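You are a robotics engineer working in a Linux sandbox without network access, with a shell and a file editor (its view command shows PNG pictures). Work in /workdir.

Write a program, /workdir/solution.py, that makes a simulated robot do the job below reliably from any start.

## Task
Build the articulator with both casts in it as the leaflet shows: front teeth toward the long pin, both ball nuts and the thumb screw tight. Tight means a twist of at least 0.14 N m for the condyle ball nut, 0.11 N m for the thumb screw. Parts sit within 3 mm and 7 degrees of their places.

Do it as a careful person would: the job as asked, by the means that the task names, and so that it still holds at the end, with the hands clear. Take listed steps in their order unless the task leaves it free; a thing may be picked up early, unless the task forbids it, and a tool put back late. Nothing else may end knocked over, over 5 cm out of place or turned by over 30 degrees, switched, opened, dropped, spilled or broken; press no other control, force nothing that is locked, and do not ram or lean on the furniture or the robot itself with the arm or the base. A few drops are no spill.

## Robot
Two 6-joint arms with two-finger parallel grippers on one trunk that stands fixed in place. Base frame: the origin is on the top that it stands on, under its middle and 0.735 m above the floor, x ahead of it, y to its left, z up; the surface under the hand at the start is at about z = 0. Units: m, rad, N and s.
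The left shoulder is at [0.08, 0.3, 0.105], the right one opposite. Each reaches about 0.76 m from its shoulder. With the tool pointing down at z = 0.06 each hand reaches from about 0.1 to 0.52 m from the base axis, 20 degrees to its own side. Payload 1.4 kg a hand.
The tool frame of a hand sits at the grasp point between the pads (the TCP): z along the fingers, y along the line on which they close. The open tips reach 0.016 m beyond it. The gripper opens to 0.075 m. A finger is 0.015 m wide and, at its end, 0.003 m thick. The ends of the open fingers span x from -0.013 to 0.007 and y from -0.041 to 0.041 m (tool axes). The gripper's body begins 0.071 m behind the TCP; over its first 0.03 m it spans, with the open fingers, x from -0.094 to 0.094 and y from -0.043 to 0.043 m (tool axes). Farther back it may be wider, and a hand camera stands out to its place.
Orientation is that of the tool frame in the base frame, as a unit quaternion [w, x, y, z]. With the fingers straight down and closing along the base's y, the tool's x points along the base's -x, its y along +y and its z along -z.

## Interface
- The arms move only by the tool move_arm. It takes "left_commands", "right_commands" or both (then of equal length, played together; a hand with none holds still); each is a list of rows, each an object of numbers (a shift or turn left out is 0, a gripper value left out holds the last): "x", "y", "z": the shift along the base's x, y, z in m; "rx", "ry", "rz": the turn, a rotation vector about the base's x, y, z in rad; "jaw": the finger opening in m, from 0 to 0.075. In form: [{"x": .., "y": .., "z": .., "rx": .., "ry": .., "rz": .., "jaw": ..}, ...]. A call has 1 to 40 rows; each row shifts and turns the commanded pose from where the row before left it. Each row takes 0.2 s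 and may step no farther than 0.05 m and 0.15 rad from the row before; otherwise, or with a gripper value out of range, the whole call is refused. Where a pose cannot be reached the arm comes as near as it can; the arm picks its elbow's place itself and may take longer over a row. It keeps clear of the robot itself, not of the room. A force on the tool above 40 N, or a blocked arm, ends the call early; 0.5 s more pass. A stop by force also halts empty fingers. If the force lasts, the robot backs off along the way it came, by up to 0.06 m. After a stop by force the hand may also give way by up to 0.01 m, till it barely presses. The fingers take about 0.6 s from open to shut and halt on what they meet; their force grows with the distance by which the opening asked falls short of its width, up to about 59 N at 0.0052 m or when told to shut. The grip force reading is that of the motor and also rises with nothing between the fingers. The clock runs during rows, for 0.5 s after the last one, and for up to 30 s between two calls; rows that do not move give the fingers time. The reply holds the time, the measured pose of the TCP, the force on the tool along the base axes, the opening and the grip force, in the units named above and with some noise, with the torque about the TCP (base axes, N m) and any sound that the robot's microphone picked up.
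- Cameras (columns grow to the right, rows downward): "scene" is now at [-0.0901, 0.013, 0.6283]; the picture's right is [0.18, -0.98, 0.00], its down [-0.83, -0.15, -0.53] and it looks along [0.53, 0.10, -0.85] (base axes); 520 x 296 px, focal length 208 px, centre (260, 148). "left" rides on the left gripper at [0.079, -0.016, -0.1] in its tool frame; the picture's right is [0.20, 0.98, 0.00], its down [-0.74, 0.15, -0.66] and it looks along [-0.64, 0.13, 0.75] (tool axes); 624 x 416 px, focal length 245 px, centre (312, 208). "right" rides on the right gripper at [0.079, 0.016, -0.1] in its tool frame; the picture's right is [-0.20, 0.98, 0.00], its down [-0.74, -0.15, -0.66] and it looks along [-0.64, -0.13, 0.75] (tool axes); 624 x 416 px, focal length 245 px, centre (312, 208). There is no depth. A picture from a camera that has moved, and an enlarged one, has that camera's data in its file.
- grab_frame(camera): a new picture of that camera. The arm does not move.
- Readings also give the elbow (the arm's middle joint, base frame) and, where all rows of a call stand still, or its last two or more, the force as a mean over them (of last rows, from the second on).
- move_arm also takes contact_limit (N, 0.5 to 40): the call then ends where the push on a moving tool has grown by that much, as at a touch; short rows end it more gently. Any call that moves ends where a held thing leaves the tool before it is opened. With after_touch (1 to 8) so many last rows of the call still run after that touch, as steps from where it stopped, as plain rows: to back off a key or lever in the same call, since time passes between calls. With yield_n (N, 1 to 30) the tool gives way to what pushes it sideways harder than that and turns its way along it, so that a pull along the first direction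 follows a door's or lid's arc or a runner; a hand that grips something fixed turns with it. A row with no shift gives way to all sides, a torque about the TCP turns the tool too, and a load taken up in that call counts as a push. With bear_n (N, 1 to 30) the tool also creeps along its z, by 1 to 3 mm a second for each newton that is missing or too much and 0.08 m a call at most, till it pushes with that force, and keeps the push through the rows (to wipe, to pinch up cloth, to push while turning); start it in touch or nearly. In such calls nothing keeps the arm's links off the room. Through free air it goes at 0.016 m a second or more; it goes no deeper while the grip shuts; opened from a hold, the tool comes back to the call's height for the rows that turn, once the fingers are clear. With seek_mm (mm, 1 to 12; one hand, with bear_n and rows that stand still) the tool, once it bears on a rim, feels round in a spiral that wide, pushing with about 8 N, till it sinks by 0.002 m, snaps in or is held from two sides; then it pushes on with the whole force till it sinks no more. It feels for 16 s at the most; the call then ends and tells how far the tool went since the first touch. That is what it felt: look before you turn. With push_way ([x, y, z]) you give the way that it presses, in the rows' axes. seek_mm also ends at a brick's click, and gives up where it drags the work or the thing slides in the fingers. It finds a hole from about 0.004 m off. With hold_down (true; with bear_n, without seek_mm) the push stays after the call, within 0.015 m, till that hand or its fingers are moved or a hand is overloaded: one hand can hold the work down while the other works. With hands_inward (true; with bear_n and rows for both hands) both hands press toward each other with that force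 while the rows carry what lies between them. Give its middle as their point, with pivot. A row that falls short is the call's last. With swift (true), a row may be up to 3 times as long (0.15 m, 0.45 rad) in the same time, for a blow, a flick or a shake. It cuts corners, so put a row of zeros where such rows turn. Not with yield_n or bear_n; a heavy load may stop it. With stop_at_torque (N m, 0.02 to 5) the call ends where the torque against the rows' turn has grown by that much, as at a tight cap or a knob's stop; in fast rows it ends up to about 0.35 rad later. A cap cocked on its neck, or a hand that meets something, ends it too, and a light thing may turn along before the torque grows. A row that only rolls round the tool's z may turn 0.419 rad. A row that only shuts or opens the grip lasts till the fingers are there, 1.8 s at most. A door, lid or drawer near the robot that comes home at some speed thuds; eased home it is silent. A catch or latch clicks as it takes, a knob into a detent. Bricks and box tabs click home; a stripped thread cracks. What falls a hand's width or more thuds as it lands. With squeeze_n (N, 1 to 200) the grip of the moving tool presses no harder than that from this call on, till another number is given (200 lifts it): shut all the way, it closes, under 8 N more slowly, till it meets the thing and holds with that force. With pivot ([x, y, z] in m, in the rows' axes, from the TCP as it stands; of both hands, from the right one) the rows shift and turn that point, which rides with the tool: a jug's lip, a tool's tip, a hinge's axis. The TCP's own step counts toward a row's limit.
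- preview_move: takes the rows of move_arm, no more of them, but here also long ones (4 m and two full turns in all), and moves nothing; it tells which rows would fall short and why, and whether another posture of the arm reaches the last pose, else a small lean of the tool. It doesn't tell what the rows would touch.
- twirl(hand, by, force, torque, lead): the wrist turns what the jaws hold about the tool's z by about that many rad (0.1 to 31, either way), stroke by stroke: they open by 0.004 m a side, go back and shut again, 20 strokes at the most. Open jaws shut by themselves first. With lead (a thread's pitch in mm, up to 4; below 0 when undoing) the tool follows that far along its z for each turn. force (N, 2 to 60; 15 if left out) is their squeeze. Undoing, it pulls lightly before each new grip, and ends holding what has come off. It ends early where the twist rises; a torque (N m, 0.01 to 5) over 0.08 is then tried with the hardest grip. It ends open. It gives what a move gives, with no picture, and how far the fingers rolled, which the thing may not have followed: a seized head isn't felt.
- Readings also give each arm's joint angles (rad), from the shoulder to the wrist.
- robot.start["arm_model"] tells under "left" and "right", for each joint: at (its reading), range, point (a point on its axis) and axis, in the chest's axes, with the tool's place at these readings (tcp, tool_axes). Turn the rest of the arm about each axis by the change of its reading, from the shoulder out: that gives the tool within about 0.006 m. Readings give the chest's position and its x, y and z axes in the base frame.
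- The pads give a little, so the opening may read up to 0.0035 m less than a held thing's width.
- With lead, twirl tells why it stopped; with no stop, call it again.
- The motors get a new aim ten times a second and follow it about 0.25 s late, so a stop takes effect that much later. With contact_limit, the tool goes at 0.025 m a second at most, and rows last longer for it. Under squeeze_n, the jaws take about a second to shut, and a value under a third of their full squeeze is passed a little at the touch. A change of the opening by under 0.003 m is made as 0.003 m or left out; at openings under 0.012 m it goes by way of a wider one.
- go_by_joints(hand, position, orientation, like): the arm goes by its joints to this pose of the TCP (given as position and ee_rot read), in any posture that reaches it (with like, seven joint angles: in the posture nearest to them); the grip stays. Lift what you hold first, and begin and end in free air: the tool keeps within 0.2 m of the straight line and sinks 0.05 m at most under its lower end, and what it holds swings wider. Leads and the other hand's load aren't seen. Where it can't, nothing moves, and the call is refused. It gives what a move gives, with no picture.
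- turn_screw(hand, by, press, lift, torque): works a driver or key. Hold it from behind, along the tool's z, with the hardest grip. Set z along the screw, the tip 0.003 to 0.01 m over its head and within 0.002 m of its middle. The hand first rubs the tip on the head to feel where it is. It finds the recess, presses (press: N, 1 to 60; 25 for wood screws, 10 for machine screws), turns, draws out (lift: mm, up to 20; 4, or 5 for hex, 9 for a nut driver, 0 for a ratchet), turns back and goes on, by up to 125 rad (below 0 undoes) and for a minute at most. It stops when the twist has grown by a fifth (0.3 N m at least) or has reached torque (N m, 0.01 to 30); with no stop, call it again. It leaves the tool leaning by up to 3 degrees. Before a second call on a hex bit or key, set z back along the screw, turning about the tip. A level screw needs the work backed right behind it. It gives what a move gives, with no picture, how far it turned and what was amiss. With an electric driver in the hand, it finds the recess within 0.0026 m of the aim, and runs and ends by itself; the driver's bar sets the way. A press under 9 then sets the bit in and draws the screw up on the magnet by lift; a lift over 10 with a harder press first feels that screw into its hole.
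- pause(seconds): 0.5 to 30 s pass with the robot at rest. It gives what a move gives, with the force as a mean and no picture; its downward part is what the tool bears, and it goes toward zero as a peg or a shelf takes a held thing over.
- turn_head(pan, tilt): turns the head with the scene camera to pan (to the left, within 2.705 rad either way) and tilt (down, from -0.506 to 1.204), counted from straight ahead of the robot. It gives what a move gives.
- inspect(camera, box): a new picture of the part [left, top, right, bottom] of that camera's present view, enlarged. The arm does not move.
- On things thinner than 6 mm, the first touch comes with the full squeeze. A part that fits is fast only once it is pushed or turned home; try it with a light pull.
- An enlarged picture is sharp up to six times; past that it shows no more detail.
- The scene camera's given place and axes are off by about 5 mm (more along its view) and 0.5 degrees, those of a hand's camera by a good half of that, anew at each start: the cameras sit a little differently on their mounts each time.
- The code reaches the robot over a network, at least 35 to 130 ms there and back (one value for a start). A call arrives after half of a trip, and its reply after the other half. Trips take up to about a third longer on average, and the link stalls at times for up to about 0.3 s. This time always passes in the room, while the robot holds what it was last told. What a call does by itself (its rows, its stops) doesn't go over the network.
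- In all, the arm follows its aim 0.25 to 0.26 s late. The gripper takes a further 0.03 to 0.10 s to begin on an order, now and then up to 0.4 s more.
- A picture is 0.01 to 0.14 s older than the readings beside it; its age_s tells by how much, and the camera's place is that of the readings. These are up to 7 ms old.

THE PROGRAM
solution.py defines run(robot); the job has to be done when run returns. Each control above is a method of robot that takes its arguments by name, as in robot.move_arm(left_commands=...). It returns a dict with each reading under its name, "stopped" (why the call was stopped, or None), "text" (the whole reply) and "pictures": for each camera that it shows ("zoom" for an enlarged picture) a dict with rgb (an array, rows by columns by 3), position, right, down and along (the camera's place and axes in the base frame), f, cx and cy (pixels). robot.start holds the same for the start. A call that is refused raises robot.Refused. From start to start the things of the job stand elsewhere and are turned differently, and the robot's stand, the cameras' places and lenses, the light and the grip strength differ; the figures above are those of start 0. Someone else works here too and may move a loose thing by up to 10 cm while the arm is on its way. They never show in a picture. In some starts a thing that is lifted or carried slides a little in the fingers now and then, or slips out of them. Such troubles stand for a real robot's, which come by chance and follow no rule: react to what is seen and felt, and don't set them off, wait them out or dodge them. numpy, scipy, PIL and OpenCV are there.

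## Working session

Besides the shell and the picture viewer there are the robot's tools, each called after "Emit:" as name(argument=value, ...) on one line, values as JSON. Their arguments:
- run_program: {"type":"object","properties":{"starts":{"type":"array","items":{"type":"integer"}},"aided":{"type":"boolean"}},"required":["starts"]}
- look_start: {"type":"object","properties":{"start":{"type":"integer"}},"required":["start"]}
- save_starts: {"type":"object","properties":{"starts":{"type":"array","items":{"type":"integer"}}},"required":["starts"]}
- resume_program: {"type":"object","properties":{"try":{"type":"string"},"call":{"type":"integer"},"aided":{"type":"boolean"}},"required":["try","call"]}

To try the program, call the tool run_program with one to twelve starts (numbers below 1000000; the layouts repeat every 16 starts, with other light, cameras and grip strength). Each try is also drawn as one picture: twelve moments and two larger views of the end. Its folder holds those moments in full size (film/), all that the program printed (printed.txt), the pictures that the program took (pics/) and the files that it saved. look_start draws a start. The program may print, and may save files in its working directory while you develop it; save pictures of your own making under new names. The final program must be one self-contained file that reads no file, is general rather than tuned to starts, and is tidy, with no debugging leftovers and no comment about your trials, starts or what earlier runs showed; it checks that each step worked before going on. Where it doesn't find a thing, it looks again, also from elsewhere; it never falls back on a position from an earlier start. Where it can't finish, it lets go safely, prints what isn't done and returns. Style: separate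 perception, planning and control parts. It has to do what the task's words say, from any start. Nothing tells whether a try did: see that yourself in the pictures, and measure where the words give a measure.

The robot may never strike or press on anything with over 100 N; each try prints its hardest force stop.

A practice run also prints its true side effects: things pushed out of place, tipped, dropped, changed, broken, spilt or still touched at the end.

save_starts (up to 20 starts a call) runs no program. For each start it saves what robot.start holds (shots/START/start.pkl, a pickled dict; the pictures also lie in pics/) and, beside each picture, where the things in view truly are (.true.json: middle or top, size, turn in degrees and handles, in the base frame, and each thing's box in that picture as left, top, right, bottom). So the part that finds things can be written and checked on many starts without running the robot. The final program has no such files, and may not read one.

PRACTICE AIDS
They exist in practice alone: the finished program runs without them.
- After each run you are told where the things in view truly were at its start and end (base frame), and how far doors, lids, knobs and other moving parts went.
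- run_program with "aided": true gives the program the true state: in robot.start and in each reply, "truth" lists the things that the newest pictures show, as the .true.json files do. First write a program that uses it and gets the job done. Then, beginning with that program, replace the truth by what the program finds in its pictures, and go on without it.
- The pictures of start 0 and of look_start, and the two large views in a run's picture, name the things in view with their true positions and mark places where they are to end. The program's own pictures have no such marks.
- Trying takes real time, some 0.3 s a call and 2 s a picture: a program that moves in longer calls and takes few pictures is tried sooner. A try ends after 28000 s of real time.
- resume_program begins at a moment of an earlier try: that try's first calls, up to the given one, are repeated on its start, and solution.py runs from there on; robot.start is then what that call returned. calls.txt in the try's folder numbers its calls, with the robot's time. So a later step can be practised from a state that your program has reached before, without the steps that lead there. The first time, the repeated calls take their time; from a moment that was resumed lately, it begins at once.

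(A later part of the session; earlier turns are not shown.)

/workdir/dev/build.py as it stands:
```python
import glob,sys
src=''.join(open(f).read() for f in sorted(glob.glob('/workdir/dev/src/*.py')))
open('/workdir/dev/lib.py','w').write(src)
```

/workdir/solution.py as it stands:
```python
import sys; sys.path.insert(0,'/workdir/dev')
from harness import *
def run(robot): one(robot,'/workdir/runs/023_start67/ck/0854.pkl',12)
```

```bash
cd /workdir/dev; cat src/i_screw.py src/g_scene.py
```

```text
class Screwing:
    """Runs a threaded part down in strokes about its own axis, and tightens it."""

    PITCH = 1.0 * MM
    LIGHT, HARDEST = 14.0, 200.0
    NEARLY_DOWN = 1.3 * MM
    HIGHER = 1.0 * MM
    FRICTION = 0.09

    def __init__(self, scene, arm, part, tilt, first, last):
        self.scene, self.arm, self.hand, self.part = scene, arm, arm.hand, part
        self.grip, self.tilt = part.kind.grips[0], tilt
        self.headings = np.linspace(first, last, 1 + math.ceil((first - last) / 0.135))
        self.opening = self.grip.width + 11 * MM
        self.sags, self.level = None, scene.height(part)

    def goal(self, heading):
        height = self.scene.seat(self.part)[2, 3] + self.level + self.HIGHER
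        centre = pose(None, np.r_[self.part.position[:2], height])
        return centre @ holding(self.grip, heading, self.tilt)

    def look(self):
        self.part.doubt(resting(0.2, 0.1, 1.0, 0.3))
        self.scene.base.loosen(0.7, 0.4)
        for rider in self.scene.riders(self.scene.base):
            if rider.kind.on != "base":
                rider.loosen(0.25, 0.3)
        fit = self.scene.look(self.hand, self.part, overhead=True)
        if not fit.trusted or not self.scene.base.pose_known:
            self.scene.lose(self.scene.base)
            raise Mishap("the articulator is not where it was")
        self.level = self.scene.height(self.part)

    def arrive(self):
        goal = self.goal(self.headings[-1])
        read = self.hand.reading_for(goal)
        above = self.arm.planner.raised(self.hand, read, goal[2, 3] + 35 * MM)
        self.arm.travel(above, self.opening)
        self.look()
        self.arm.move(self.goal(self.headings[-1]))

    def rehearse(self):
        """With open fingers, learns how the hand lies and sags along the stroke."""
        arm, hand = self.arm, self.hand
        stops, sags = [len(self.headings) - 1, len(self.headings) // 2, 0], []
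        for start, stop in zip(stops[:1] + stops, stops):
            way = self.headings[stop:start + 1][::-1]
            arm.follow([hand.reading_for(self.goal(h)) for h in way])
            self.look()
            arm.settle(self.goal(way[-1]), 0.8, 1.2, 0.7)
            sags.append(arm.sag)
        self.sags = np.polyfit(self.headings[stops], np.array(sags), 2)

    def turn(self, headings, pitch, rest=0):
        """Goes through these headings, sinking by the pitch for each whole turn."""
        reads = []
        for heading in headings:
            goal = shifted(self.goal(heading), pitch * (heading - self.headings[0]) / math.tau * UP)
            reads.append(moved(self.hand.reading_for(goal),
                               self.arm.sag - np.polyval(self.sags, heading)))
        self.arm.follow(reads + reads[-1:] * rest)

    def take_hold(self, squeeze):
        """Shuts the fingers at the start of the stroke, after mending any drift of the hand."""
        arm, hand, goal = self.arm, self.hand, self.goal(self.headings[0])
        miss, sag = difference(hand.T, goal), arm.sag
        if not near(miss, 8, 10, 5):
            raise Mishap(f"the fingers got caught beside the {self.part.name}")
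        if not near(miss, 2.0, 1.6, 1.5):
            arm.settle(goal, 1.0, 1.2, 0.8, tries=2)
            self.sags[-1] += arm.sag - sag
        arm.grip(0.0, squeeze_n=squeeze)
        if not self.grip.fits(hand.width):
            raise Mishap(f"the fingers missed the {self.part.name}")

    def stroke(self):
        self.take_hold(self.LIGHT)
        self.turn(self.headings[1:], self.PITCH)
        self.back()

    def back(self):
        self.arm.send([{"jaw": self.opening}])
        self.level = max(0.0, self.level - self.PITCH * np.ptp(self.headings) / math.tau)
        self.turn(self.headings[-2::-1], 0.0)

    def run_down(self):
        advance, idle = self.PITCH * np.ptp(self.headings) / math.tau, 0
        while (before := self.level) > self.NEARLY_DOWN:
            strokes = min(4, math.ceil((before - self.NEARLY_DOWN) / advance))
            for _ in range(strokes):
                self.stroke()
            self.look()
            idle = idle + strokes if self.level > before - 0.4 * strokes * advance else 0
            if idle >= 8:
                return

    def tighten(self):
        """Turns step by step with the hardest grip, till the twist is well over what is asked.

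        Where the pads slip before that, a twist that stayed over it for some steps will do.
        """
        least, ample = np.array([1.1, 1.5]) * self.part.kind.torque + self.FRICTION
        for _ in range(8):
            self.take_hold(self.HARDEST)
            heading, twists = self.headings[0], [0.0]
            while heading > self.headings[-1] and twists[-1] < ample:
                stride = (5 if twists[-1] < self.FRICTION + 0.05 else 2) * DEG
                way = np.maximum(heading - stride * np.arange(1, 3), self.headings[-1])
                self.turn(way, self.PITCH, rest=2)
                heading = way[-1]
                twists.append(self.arm.reply[self.hand.side + "_ft_torque"][2])
            if twists[-1] >= ample or np.convolve(twists, np.ones(4) / 4).max() >= least:
                self.turn([heading + 2 * DEG], self.PITCH)
                return True
            self.back()
            self.look()
        return False

    def run(self):
        self.arrive()
        self.rehearse()
        self.run_down()
        tight = self.tighten()
        self.arm.grip(self.opening)
        self.arm.withdraw()
        self.look()
        if not tight or self.level > 2 * MM:
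            raise Mishap(f"the {self.part.name} is not down and tight")
        self.part.tight = True


class Part(Body):
    """One part of the kit.

    `pose_known` tells whether the latest clear view showed it there; `home` is where it was laid
    out for the work.
    """

    def __init__(self, kind, side=1):
        super().__init__(kind.name, kind.shape)
        self.kind = kind
        self.place = kind.place * [1, side, 1]
        self.pose_known = self.handled = self.tight = False
        self.home = None

    @property
    def middle(self):
        return apply(self.T, self.shape.middle)

    def cloud(self):
        return apply(self.T, self.shape.cloud)

    def reverse(self):
        """Takes the other end of a part whose ends are alike as its top."""
        self.local = self.local @ turned(np.eye(4), [0, math.pi, 0], self.shape.middle)

    def stand_in(self, twin):
        """Changes roles with a like part."""
        for name in ("local", "cov", "home", "handled"):
            vars(self)[name], vars(twin)[name] = vars(twin)[name], vars(self)[name]

    def doubt(self, cov):
        """Allows for a change of the pose, given along the base's axes."""
        self.cov = self.cov + recast(cov, self.T[:3, :3])

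    def loosen(self, shift, turn):
        """Allows for a slide by so many mm and degrees: between the pads, or on what bears it."""
        if isinstance(self.parent, Hand):
            slide = spread(shift * np.array([1, 0.2, 1]), turn * np.array([0.2, 1, 0.2]))
            self.cov = self.cov + carried(slide, self.local)
        elif self.kind is BASE:
            self.doubt(resting(shift, turn, 0.01, 0.01))
        else:
            self.doubt(resting(shift, turn, 0.4 * shift, 0.4 * turn))


class Scene:
    """Where the parts and the hands are, as the cameras tell."""

    SURE, FOUND, CONFIRMED, MISSED = 0.9, 0.78, 0.62, 0.42
    WORK_AREA = ((0.1, 0.6), (-0.42, 0.68))
    BOARD_AREA = ((-0.125, 0.155), (-0.385, 0.385))
    WIDER_AREA = ((-0.215, 0.155), (-0.475, 0.475))

    def __init__(self, robot, hands):
        self.robot, self.hands = robot, hands
        self.board = Body("board", BOARD)
        self.leaflet = Body("leaflet", LEAFLET, parent=self.board)
        self.holder = Part(HOLDER)
        self.base = Part(BASE)
        self.parts = [Part(kind, side) for kind, side in (
            (PILLAR, -1), (PILLAR, 1), (BAR, 1), (NUT, -1), (NUT, 1), (TABLE, 1), (LOWER_PLATE, 1),
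            (LOWER_CAST, 1), (WAX, 1), (UPPER_CAST, 1), (UPPER_PLATE, 1), (UPPER_ARM, 1), (PIN, 1),
            (SCREW, 1))]
        self.head = Camera(np.eye(4), spread(5, 0.5), Body("head"))
        self.whole = None

    def named(self, name):
        return next(p for p in [self.base] + self.parts if p.name == name)

    def things(self):
        return [p for p in [self.base, self.holder] + self.parts
                if p.pose_known and (self.base.pose_known or p.parent is not self.base)]

    def other(self, hand):
        return next(h for h in self.hands if h is not hand)

    def robot_parts(self):
        return [b for hand in self.hands for b in hand.fingers + [hand.wrist] + hand.links]

    def floor(self, point, border=0.0):
        """The height of the top under a point: the board's, or beyond a border the bench's."""
        flat = apply(inverse(self.board.T), point)[:2]
        beyond = np.maximum(BOARD.low[:2] - flat, flat - BOARD.high[:2]).max()
        return BOARD_TOP if beyond < border else 0.0

    def seat(self, part):
        """Where a part is to sit: upright on the one under it, as that has been seen.

        The upper arm has to come over the balls as well, which stand on the base.
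        """
        T, base = upright(self.named(part.kind.on).T) @ pose(None, part.place), upright(self.base.T)
        if part.kind is UPPER_ARM:
            return pose(base[:3, :3], np.r_[(T + base)[:2, 3] / 2, T[2, 3]])
        return T

    def height(self, part):
        return part.position[2] - self.seat(part)[2, 3]

    def is_seated(self, part):
        """Whether the part was last seen in its place; one that isn't tight yet, on its thread."""
        if not part.pose_known or part.parent is not self.base:
            return False
        middle = pose(None, part.shape.middle * UP)
        miss = difference(self.seat(part) @ middle, part.T @ middle)
        top = part.kind.thread + 1.7 * MM if part.kind.thread and not part.tight else 2.2 * MM
        return (norm(miss[:2]) < 2.7 * MM and -2.5 * MM < miss[2] < top
                and norm(miss[3:6 if part.kind.turns else 5]) < 5.5 * DEG)

    def close_up(self, name, view, points, most=5.0):
        """An enlarged view of that part of a camera's picture which holds the points."""
        pixels = np.clip(view.project(points)[0], 0, view.size)
        zoom = np.clip((view.size / (np.ptp(pixels, axis=0) + 16)).min(), 1.5, most)
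        half = view.size / zoom / 2
        middle = np.clip((pixels.min(0) + pixels.max(0)) / 2, half, view.size - half)
        box = np.r_[middle - half, middle + half].round().astype(int).tolist()
        return View(self.robot.inspect(camera=name, box=box)["pictures"]["zoom"], view.camera)

    # ---- finding things

    def overview(self, points, zoom=4):
        """A view by the scene camera of the region round the points, stitched from enlargements."""
        whole = self.robot.grab_frame(camera="scene")["pictures"]["scene"]
        self.head.parent.local = camera_pose(whole)
        self.whole = View(whole, self.head)
        size = self.whole.size
        pixels = np.clip(self.whole.project(points)[0], 0, size)
        tile = size // zoom
        count = np.maximum(1, np.ceil(np.ptp(pixels, axis=0) / tile).astype(int))
        middle = (pixels.min(0) + pixels.max(0)) / 2
        corner = np.clip(middle - count * tile / 2, 0, size - count * tile).astype(int)
        boxes = [np.r_[corner + tile * [i, j], corner + tile * [i + 1, j + 1]].tolist()
                 for i in range(count[0]) for j in range(count[1])]
        tiles = [self.robot.inspect(camera="scene", box=box)["pictures"]["zoom"] for box in boxes]
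        return View(stitched(whole, tiles), self.head)

    def all_but(self, part):
        return [p for p in self.things() if p is not part] + self.robot_parts()

    def riders(self, part):
        return [p for p in self.parts if p.parent is part]

    def search(self, view, part, places, attitudes, cov):
        """Matches of a part in these attitudes round these places, the best first."""
        search = Search(view, part, part.kind.colour, self.all_but(part), self.riders(part))
        return search.run(places, attitudes, cov)

    def try_poses(self, view, part, poses, cov):
        """Matches of a part at just these poses, the best first."""
        before, found = (part.local, part.cov), []
        for part.local in poses:
            part.cov = cov
            fit = Fit([view], [part], self.all_but(part) + [part], [part]).run()
            share, count = fit.agreement(part)
            found.append((share * (count >= 20), part.local, fit.cov_of(part)))
        part.local, part.cov = before
        return sorted(found, key=lambda f: -f[0])

    def verified(self, view, part, found):
        """(merit, agreement, pose, covariance) of the matches in enlargements, till one is sure."""
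        screens, checked = self.all_but(part) + self.riders(part) + [part], []
        least = max([self.MISSED] + [share - 0.3 for share, _, _ in found])
        for share, T, part.cov in sorted(found, key=lambda f: -f[0]):
            if share <= least or any(norm(T[:3, 3] - C[:3, 3]) < 3 * MM for C in checked):
                continue
            checked.append(T)
            close = self.close_up(view.camera.parent.side, view, apply(T, part.shape.cloud), 3.5)
            part.local, tries = T, []
            part.doubt(resting(1, 2))
            for part.local in [turned(T, a * DEG * UP, part.middle) for a in (0, 6, -6)]:
                fit = Fit([close], [part], screens, [part]).run()
                share = fit.agreement(part)[0] - 0.03 * bool(tries)
                merit = (share + fit.evidence(part)) / 2 - 0.04 * (not stands(T))
                tries.append((merit, share, part.local, part.cov))
            yield max(tries, key=lambda t: t[0])
            if max(t[0] for t in tries) > self.SURE:
                return

    def accept(self, view, part, found, enough=FOUND):
        """Takes the best match that is good enough, and tells its agreement (0 if there is none).

        A hand's camera checks the matches first.
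        """
        before = 0.0, 0.0, part.local, part.cov
        if view.camera is self.head:
            found = [(match[0], *match) for match in found]
        else:
            found = self.verified(view, part, found)
        good = [match for match in found if match[1] >= enough * part.kind.clarity]
        _, agreement, part.local, part.cov = max(good, key=lambda match: match[0], default=before)
        if good:
            part.doubt(resting(1, 0.5, 0.4, 0.4))
            part.pose_known = True
        return agreement / part.kind.clarity

    def find_board(self, view):
        """Finds the base, the board that it stands on, and how the scene camera truly sits."""
        base, board = self.base, self.board
        places = grid(np.eye(4), *self.WORK_AREA, Search.SPACING)
        for first, last in ((-21, 22), (25, 339)):
            attitudes = [pose(rot_z(a * DEG), BOARD_TOP * UP) for a in range(first, last, 7)]
            found = self.search(view, base, places, attitudes, resting(4, 4, 5, 0.5))
            if self.accept(view, base, found):
                break
        else:
            return False
        base.local = pose(rot_z(yaw_of(base.T)), np.r_[base.position[:2], BOARD_TOP])
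        base.cov = resting(5, 2, 0.05, 0.01)
        Fit([view], [base], [base], [base, self.head]).run()
        board.local, board.cov = base.local.copy(), resting(8, 2, 0.05, 0.01)
        fit = Fit([view], [base, board], [base] + self.robot_parts(), [base, board, self.head])
        fit.run()
        self.head.cov = spread(0.7, 0.08)
        base.cov, board.cov = resting(0.5, 0.2, 0.05, 0.01), resting(0.3, 0.05, 0.05, 0.01)
        return fit.support(board)[0] > 0.5

    def find_kit(self, view):
        """Looks all over the board for the missing parts, as they are laid out for the work."""
        places = grid(self.board.T, *self.BOARD_AREA, Search.SPACING)
        standing = [p for p in self.parts if 0 in p.kind.tips]
        square = self.board.T[:3, :3]
        for part in sorted([self.holder] + standing, key=lambda p: p.kind.colour is None):
            if not part.pose_known:
                attitude = pose(square, part.kind.raised * UP)
                found = self.search(view, part, places, [attitude], resting(3, 4))
                self.accept(view, part, found[:3])
        for part in self.parts:
            if self.holder.pose_known and part not in standing and not part.pose_known:
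                found = self.try_poses(view, part, self.sockets(part), resting(1.5, 0.1, 0.4, 1.5))
                self.accept(view, part, found, self.FOUND if part.handled else self.CONFIRMED)
            if part.pose_known and part.home is None:
                part.home = upright(part.T)

    def sockets(self, part):
        """The poses that a part has in the holder's two holes."""
        holder = upright(self.holder.T)
        return [holder @ pose(None, [0, y * MM, part.kind.raised]) for y in (25, -25)]

    def resting_places(self, part, about):
        """Points of the level tops round a point, on which a part may have come to lie."""
        edge = Search.SPACING / 2
        places = [np.r_[p[:2], z] for p in grid(self.board.T, *self.WIDER_AREA, Search.SPACING)
                  for z in {self.floor(p, edge), self.floor(p, -edge)}]
        if part.handled:
            places += [apply(thing.T, top) for thing in self.things() if thing is not part
                       for top in thing.kind.tops]
        return np.array([p for p in places if norm((p - about)[:2]) < 0.15])

    def likely_poses(self, part):
        """Where a part was last seen, its sockets, its seat and the way down to that."""
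        kind = part.kind
        heights = np.arange(kind.thread, kind.travel + 3 * MM, 7 * MM)
        poses = [part.T] + [shifted(self.seat(part), height * UP) for height in heights]
        return poses + (self.sockets(part) if 0 not in kind.tips else [])

    def level_matches(self, view, part, places):
        """Matches of a part in each of the ways in which it comes to rest on a level top."""
        kind, found = part.kind, []
        for tip in kind.tips if len(places) else ():
            play = (0.05, 0.01) if part is self.base else (0.5, 0.5) if tip else (3, 2)
            headings = kind.headings(kind.turns if math.sin(tip) < 0.1 else 1)
            level = (0 if tip else part.shape.low[2] + kind.raised / 2) * UP
            attitudes = [kind.lying(tip, yaw_of(self.board.T) + h, level) for h in headings]
            found += self.search(view, part, places, attitudes, resting(4, 6, *play))[:3]
        return found

    def propped_matches(self, view, part, hints):
        """Matches of a part that leans on something, round the best of these poorer ones."""
        kind, hints = part.kind, sorted(hints, key=lambda hint: -hint[0])[:2]
        middles = [apply(T, part.shape.middle) for share, T, _ in hints if share > self.MISSED]
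        places = np.array([np.r_[middle[:2], self.floor(middle)] for middle in middles])
        search = Search(view, part, None, self.all_but(part), [])
        found = search.run(places, kind.propped(), spread(5, 10))
        spins = [T @ pose(rot_z(a)) for _, T, _ in found[:2] for a in kind.headings(kind.turns)]
        return self.try_poses(view, part, spins, spread(5, 10))[:3]

    def find_stray(self, view, part, about):
        """Looks round a point for a part that was moved or has fallen, however it lies."""
        part.attach(None)
        found = self.level_matches(view, part, self.resting_places(part, about))
        if part.handled:
            found += self.try_poses(view, part, self.likely_poses(part), resting(3, 4, 3, 4))[:2]
        seen = self.accept(view, part, found)
        if part.handled and seen < self.SURE:
            propped = self.propped_matches(view, part, found)
            seen = self.accept(view, part, propped, max(self.FOUND, seen + 0.05)) or seen
        if seen and part.kind is PILLAR and not stands(part.T):
            if (part.middle - about) @ part.T[:3, 2] < 0:
                part.reverse()
        if part.handled and part.pose_known and stands(part.T):
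            if norm((part.T - self.seat(part))[:2, 3]) < 10 * MM:
                self.add_to_base(part)

    # ---- keeping track

    def calibrate(self, hand, picture):
        """Finds how a hand's camera sits on its mount, from a picture of its own fingers."""
        fit = Fit([View(picture, hand.camera)], hand.fingers, hand.fingers, [hand.camera]).run()
        if min(fit.support(f)[0] for f in hand.fingers) < self.CONFIRMED:
            fit.undo()

    def anchoring(self, fit, hand):
        """How well the standing things agree with the pictures, if need be without one of them."""
        share, count = np.array([fit.support(t) for t in self.things() + [self.board]
                                 if t is not hand.load]).T
        count[-1] *= 0.3
        without = (share @ count - share * count) / (count.sum() - count + 60)
        return max(share @ count / (count.sum() + 25), without.max())

    def locate(self, hand, view):
        """Fits the hand and all in its view; where that fails, again from other first guesses."""
        things, best = self.things(), (-1.0, None, None)
        values, ways = np.linalg.eigh(hand.cov[3:, 3:])
        guesses = [np.zeros(3)] + [side * 1.3 * math.sqrt(v) * w for v, w in zip(values, ways.T)
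                                   for side in (1, -1) if v > (0.7 * DEG) ** 2]
        for guess in guesses:
            fit = Fit([view], things + [self.board], things + self.robot_parts(),
                      [hand, self.board, self.head] + things)
            hand.local = hand.local @ pose(rot(guess))
            score = self.anchoring(fit.run(), hand)
            best = max(best, (score, fit, [b.local for b in fit.free]), key=lambda b: b[0])
            fit.undo()
            if score > 0.68:
                break
        _, fit, poses = best
        for body, local in zip(fit.free, poses):
            body.local = local
        return fit

    def displacements(self, view, part, local):
        """Poses to which a part may have slid, tipped or been nudged from the given one."""
        held = isinstance(part.parent, Hand)
        axes = [[0, 1, 0]] if held else [UP] if part is self.base else np.eye(3)
        about = np.zeros(3) if held else apply(local, part.shape.middle)
        angles = (8, -8, 18, -18, 32, -32) if held else (10, -10)
        for turn in [np.zeros(3)] + [np.multiply(axis, a * DEG) for a in angles for axis in axes]:
            part.local, cov = turned(local, turn, about), part.cov
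            part.loosen(6, 10)
            Fit([view], [part], self.things() + self.robot_parts(), [part]).run()
            part.cov = cov
            yield part.local

    def catch_up(self, fit, part):
        """Gives a part the pose that a fit's sharpest view bears out best; tells if it has jumped.

        Where neither its pose before the fit nor that after it is borne out, others are tried.
        """
        before, middle = fit.before(part), pose(None, part.shape.middle)

        def judged(local, jumped):
            part.local = local
            trial = Fit(fit.views[-1:], [part], self.things() + self.robot_parts(), [part]).fine()
            change = difference(before @ middle, part.local @ middle)
            odds = 0.004 * (norm(change[:3]) / MM + norm(change[3:]) / DEG) + 0.04 * jumped
            evidence = trial.evidence(part)
            return (evidence - odds) * (evidence > self.CONFIRMED or not jumped), part.local, jumped

        rivals = [judged(local, False) for local in (part.local, before)]
        others = self.displacements(fit.views[0], part, before)
        while max(r[0] for r in rivals) < self.FOUND and (local := next(others, None)) is not None:
            rivals.append(judged(local, True))
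        _, part.local, jumped = max(rivals, key=lambda r: r[0])
        if jumped:
            part.loosen(1.5, 2.5)
            fit.restart(part)
        return jumped

    def look(self, hand, part=None, detail=None, overhead=False):
        """Brings the hand and all that its camera shows up to date.

        Of the part, or of the points that `detail` gives, an enlarged picture is taken too, and
        with `overhead` one more by the scene camera, which sees them from another side.
        """
        picture = self.robot.grab_frame(camera=hand.side)["pictures"][hand.side]
        hand.set_reading(camera_pose(picture) @ inverse(hand.stated_mount))
        view = View(picture, hand.camera)
        fit, base = self.locate(hand, view), self.base
        if fit.support(base)[1] >= 60 and fit.evidence(base) < 0.7 and self.catch_up(fit, base):
            fit.undo()
            fit = self.locate(hand, view)
        if part in self.things():
            points = (detail or part.cloud)()
            fit.views.append(self.close_up(hand.side, view, points, 4.0))
            self.catch_up(fit, part)
            if overhead:
                fit.views.append(self.close_up("scene", self.whole, points, 6.0))
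            fit.fine()
        self.take_in(fit, hand)
        return fit

    def take_in(self, fit, hand):
        """Keeps what a fit has shown clearly and takes back the rest; notes what is gone."""
        fit.trusted = self.anchoring(fit, hand) > 0.5
        fit.verdicts = {thing: fit.support(thing) for thing in self.things()}
        for body, (before, _) in zip(fit.free, fit.prior):
            share, count = fit.verdicts.get(body, (1.0, math.inf))
            if not ((fit.trusted or body is hand.load) and share > self.MISSED and count >= 12):
                body.local = before
                if fit.trusted and count >= 25 and body.parent is None:
                    body.pose_known = body is self.base and count < 150
            elif body is hand:
                body.cov = fit.cov_of(body)
            elif body in fit.verdicts:
                body.cov = fit.cov_of(body)
                body.loosen(*((0.15, 0.08) if body.parent is None else (0.04, 0.04)))
        if fit.trusted:
            hand.deviation.learn(hand.read, hand.T, recast(hand.cov, hand.T[:3, :3].T))

    def confirms(self, fit, part):
        share, _ = fit.verdicts.get(part, (0, 0))
        return fit.trusted and share >= self.CONFIRMED * part.kind.clarity

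    def take_up(self, hand, part, grip):
        """The closing fingers have centred the part between them and squared it to their pads."""
        at_home = part.home is not None and norm((part.home - part.T)[:3, 3]) < 10 * MM
        if at_home and not part.handled:
            part.home = upright(part.T)
        part.handled = True
        T = inverse(hand.T) @ part.T
        pinch = apply(T, [grip.x, 0, grip.z + grip.depth])
        ways = [T[:3, :3] @ rot_z(a)[:, 1] for a in grip.headings]
        square = np.cross(max(ways, key=lambda w: w[1]), [0, 1, 0])
        part.parent, hand.load, hand.load_width = hand, part, hand.width
        part.local = shifted(turned(T, square, pinch), [0, -pinch[1], 0])
        part.cov = carried(spread([0.7, 0.5, 0.7], [0.7, 1.0, 0.7]), part.local)

    def add_to_base(self, part):
        """A part on the articulator moves with its base; of like headings it takes the base's."""
        part.attach(self.base)
        yaw, turns = yaw_of(part.local), part.kind.turns
        told = wrap(yaw, math.tau / turns) if turns else 0.0
        part.local = part.local @ pose(rot_z(told - yaw))
        part.cov = spread(1.0, 1.0)

    def lose(self, part):
        for hand in self.hands:
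            if hand.load is part:
                hand.load = None
        part.attach(None)
        part.pose_known = False
```

```bash
cd /workdir/dev; cat > unused.py <<'E'
import ast,re,sys
src=open('lib.py').read()
t=ast.parse(src)
names=set()
for n in ast.walk(t):
    if isinstance(n,(ast.FunctionDef,ast.ClassDef)): names.add(n.name)
    elif isinstance(n,ast.Name) and isinstance(n.ctx,ast.Store): names.add(n.id)
    elif isinstance(n,ast.Attribute) and isinstance(n.ctx,ast.Store): names.add(n.attr)
    elif isinstance(n,ast.alias): names.add(n.asname or n.name)
loads=set()
for n in ast.walk(t):
    if isinstance(n,ast.Name) and isinstance(n.ctx,ast.Load): loads.add(n.id)
    elif isinstance(n,ast.Attribute) and isinstance(n.ctx,ast.Load): loads.add(n.attr)
print(sorted(n for n in names-loads if not n.startswith('_')))
for f in ast.walk(t):
    if isinstance(f,ast.FunctionDef):
        l={n.id for n in ast.walk(f) if isinstance(n,ast.Name) and isinstance(n.ctx,ast.Load)}
        s={n.id for n in ast.walk(f) if isinstance(n,ast.Name) and isinstance(n.ctx,ast.Store)}|{a.arg for a in f.args.args}
        u=[x for x in s-l if x not in('self','_')]
        if u: print(f.name,u)
        if f.end_lineno-f.lineno>45: print('long',f.name,f.end_lineno-f.lineno)
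E
python3 unused.py
```

```text
[]
```

```bash
cd /workdir/dev; cat src/f_search.py
```

```text
def resting(shift, turn, height=0.2, lean=0.1):
    """The covariance of a thing that stands on a level top."""
    return spread(np.array([shift, shift, height]), np.array([lean, lean, turn]))


def grid(frame, xs, ys, spacing):
    """Points of a level grid between two bounds each way, along the axes of a frame."""
    axes = [np.linspace(a, b, 1 + round((b - a) / spacing)) for a, b in (xs, ys)]
    return apply(frame, [(x, y, 0) for x in axes[0] for y in axes[1]])


def stitched(whole, tiles):
    """One picture from enlarged parts of a whole one, with the exposure of that."""
    height, width = whole["rgb"].shape[:2]
    zoom = tiles[0]["f"] / whole["f"]
    centres = np.array([[t["cx"], t["cy"]] for t in tiles])
    centre = centres.max(0)
    corners = np.round(centre - centres).astype(int)
    rgb = np.zeros((corners[:, 1].max() + height, corners[:, 0].max() + width, 3), np.uint8)
    for tile, (x, y) in zip(tiles, corners):
        small = cv2.resize(tile["rgb"][..., :3], None, fx=1 / zoom, fy=1 / zoom,
                           interpolation=cv2.INTER_AREA)
        left, top = round(whole["cx"] - tile["cx"] / zoom), round(whole["cy"] - tile["cy"] / zoom)
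        same = whole["rgb"][top:top + small.shape[0], left:left + small.shape[1], :3]
        gain = np.median((same + 1.0) / (small + 1.0))
        rgb[y:y + height, x:x + width] = np.minimum(tile["rgb"][..., :3] * gain + 0.5, 255)
    return dict(tiles[0], rgb=rgb, cx=centre[0], cy=centre[1])


class Search:
    """Looks for one body, which may bear riders, all over a region and in several attitudes."""

    SPACING = 45 * MM
    TRIED = 6

    def __init__(self, view, body, colour, others, riders):
        self.view, self.body, self.colour = view, body, colour
        self.others, self.riders = others, riders
        self.robot = [b for b in others if b.cov is None and b not in view.camera.housing]

    def has_colour(self, point, reach):
        (pixel,), _ = self.view.project([point])
        left, top = np.maximum(pixel - reach, 0).astype(int)
        right, bottom = np.maximum(pixel + reach, 0).astype(int)
        patch = self.view.colour_map(self.colour)[top:bottom, left:right]
        return (patch > 0.6).sum() > (0.2 * reach) ** 2

    def guesses(self, places, attitudes):
        """(score, pose) of the best match near each place, for each attitude."""
        view, body = self.view, self.body
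        for place in places:
            middle = place + apply(attitudes[0], body.shape.middle) * UP
            (pixel,), (depth,) = view.project([middle])
            per_metre = view.f / max(depth, 0.02)
            reach, radius = 0.6 * self.SPACING * per_metre, body.shape.radius * per_metre
            if depth < 0.05 or not view.inside(pixel, -reach):
                continue
            if hidden(view.camera.position, middle[None], self.robot)[0]:
                continue
            if self.colour and not self.has_colour(middle, reach + radius / 3):
                continue
            scale = int(np.clip(round(radius / 16), 2, 5))
            for attitude in attitudes:
                centre = apply(attitude, body.shape.middle)
                level = place[2] + centre[2]
                body.local = shifted(attitude, view.on_level(pixel, level)[0] - centre)
                trace = Trace(view, body, [])
                if len(trace) < 15:
                    continue
                score, shifts = trace.shift_scores(reach, scale)
                score *= math.sqrt(min(1.0, len(trace) / 30))
                for _ in range(2):
                    best = np.unravel_index(np.argmax(score), score.shape)
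                    there = view.on_level(pixel + shifts[best], level)[0]
                    yield score[best], shifted(attitude, there - centre)
                    score[np.linalg.norm(shifts - shifts[best], axis=2) < 8 * MM * per_metre] = -1

    def is_taken(self, T):
        middle = apply(T, self.body.shape.middle)
        return any(b.shape.distance(apply(inverse(b.T), [middle])) < 2 * MM for b in self.others)

    def run(self, places, attitudes, cov):
        """The (agreement, pose, covariance) found, best first; the body is left as it was."""
        body, before = self.body, (self.body.local, self.body.cov)
        tried, found = [], []
        for _, T in sorted(self.guesses(places, attitudes), key=lambda g: -g[0]):
            if len(tried) == self.TRIED:
                break
            if sum(norm((T - other)[:3, 3]) < 6 * MM for other in tried) > 1 or self.is_taken(T):
                continue
            tried.append(T)
            body.local, body.cov = T, recast(cov, T[:3, :3])
            whole = [body] + self.riders
            fit = Fit([self.view], whole, self.others + whole, [body]).run()
            share, count = fit.agreement(body)
            if not self.riders:
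                share *= ramp(count / max(1, sum(t.in_frame for t in fit.traces)), 0.1, 0.55)
            astray = cdist(places[:, :2], [apply(body.T, body.shape.middle)[:2]]).min()
            if count >= 20 and astray < self.SPACING and not self.is_taken(body.T):
                found.append((share, body.local, fit.cov_of(body)))
        body.local, body.cov = before
        return sorted(found, key=lambda f: -f[0])
```

```bash
cd /workdir/dev; python3 build.py; cp lib.py ../solution.py; rm -rf src_028; cp -r src src_028; cd ..; python3 -c "import solution"; df -h /workdir | tail -1; du -sh runs
```

```text
/dev/vda        252G   10G   72G  13% /
8.4G	runs
```

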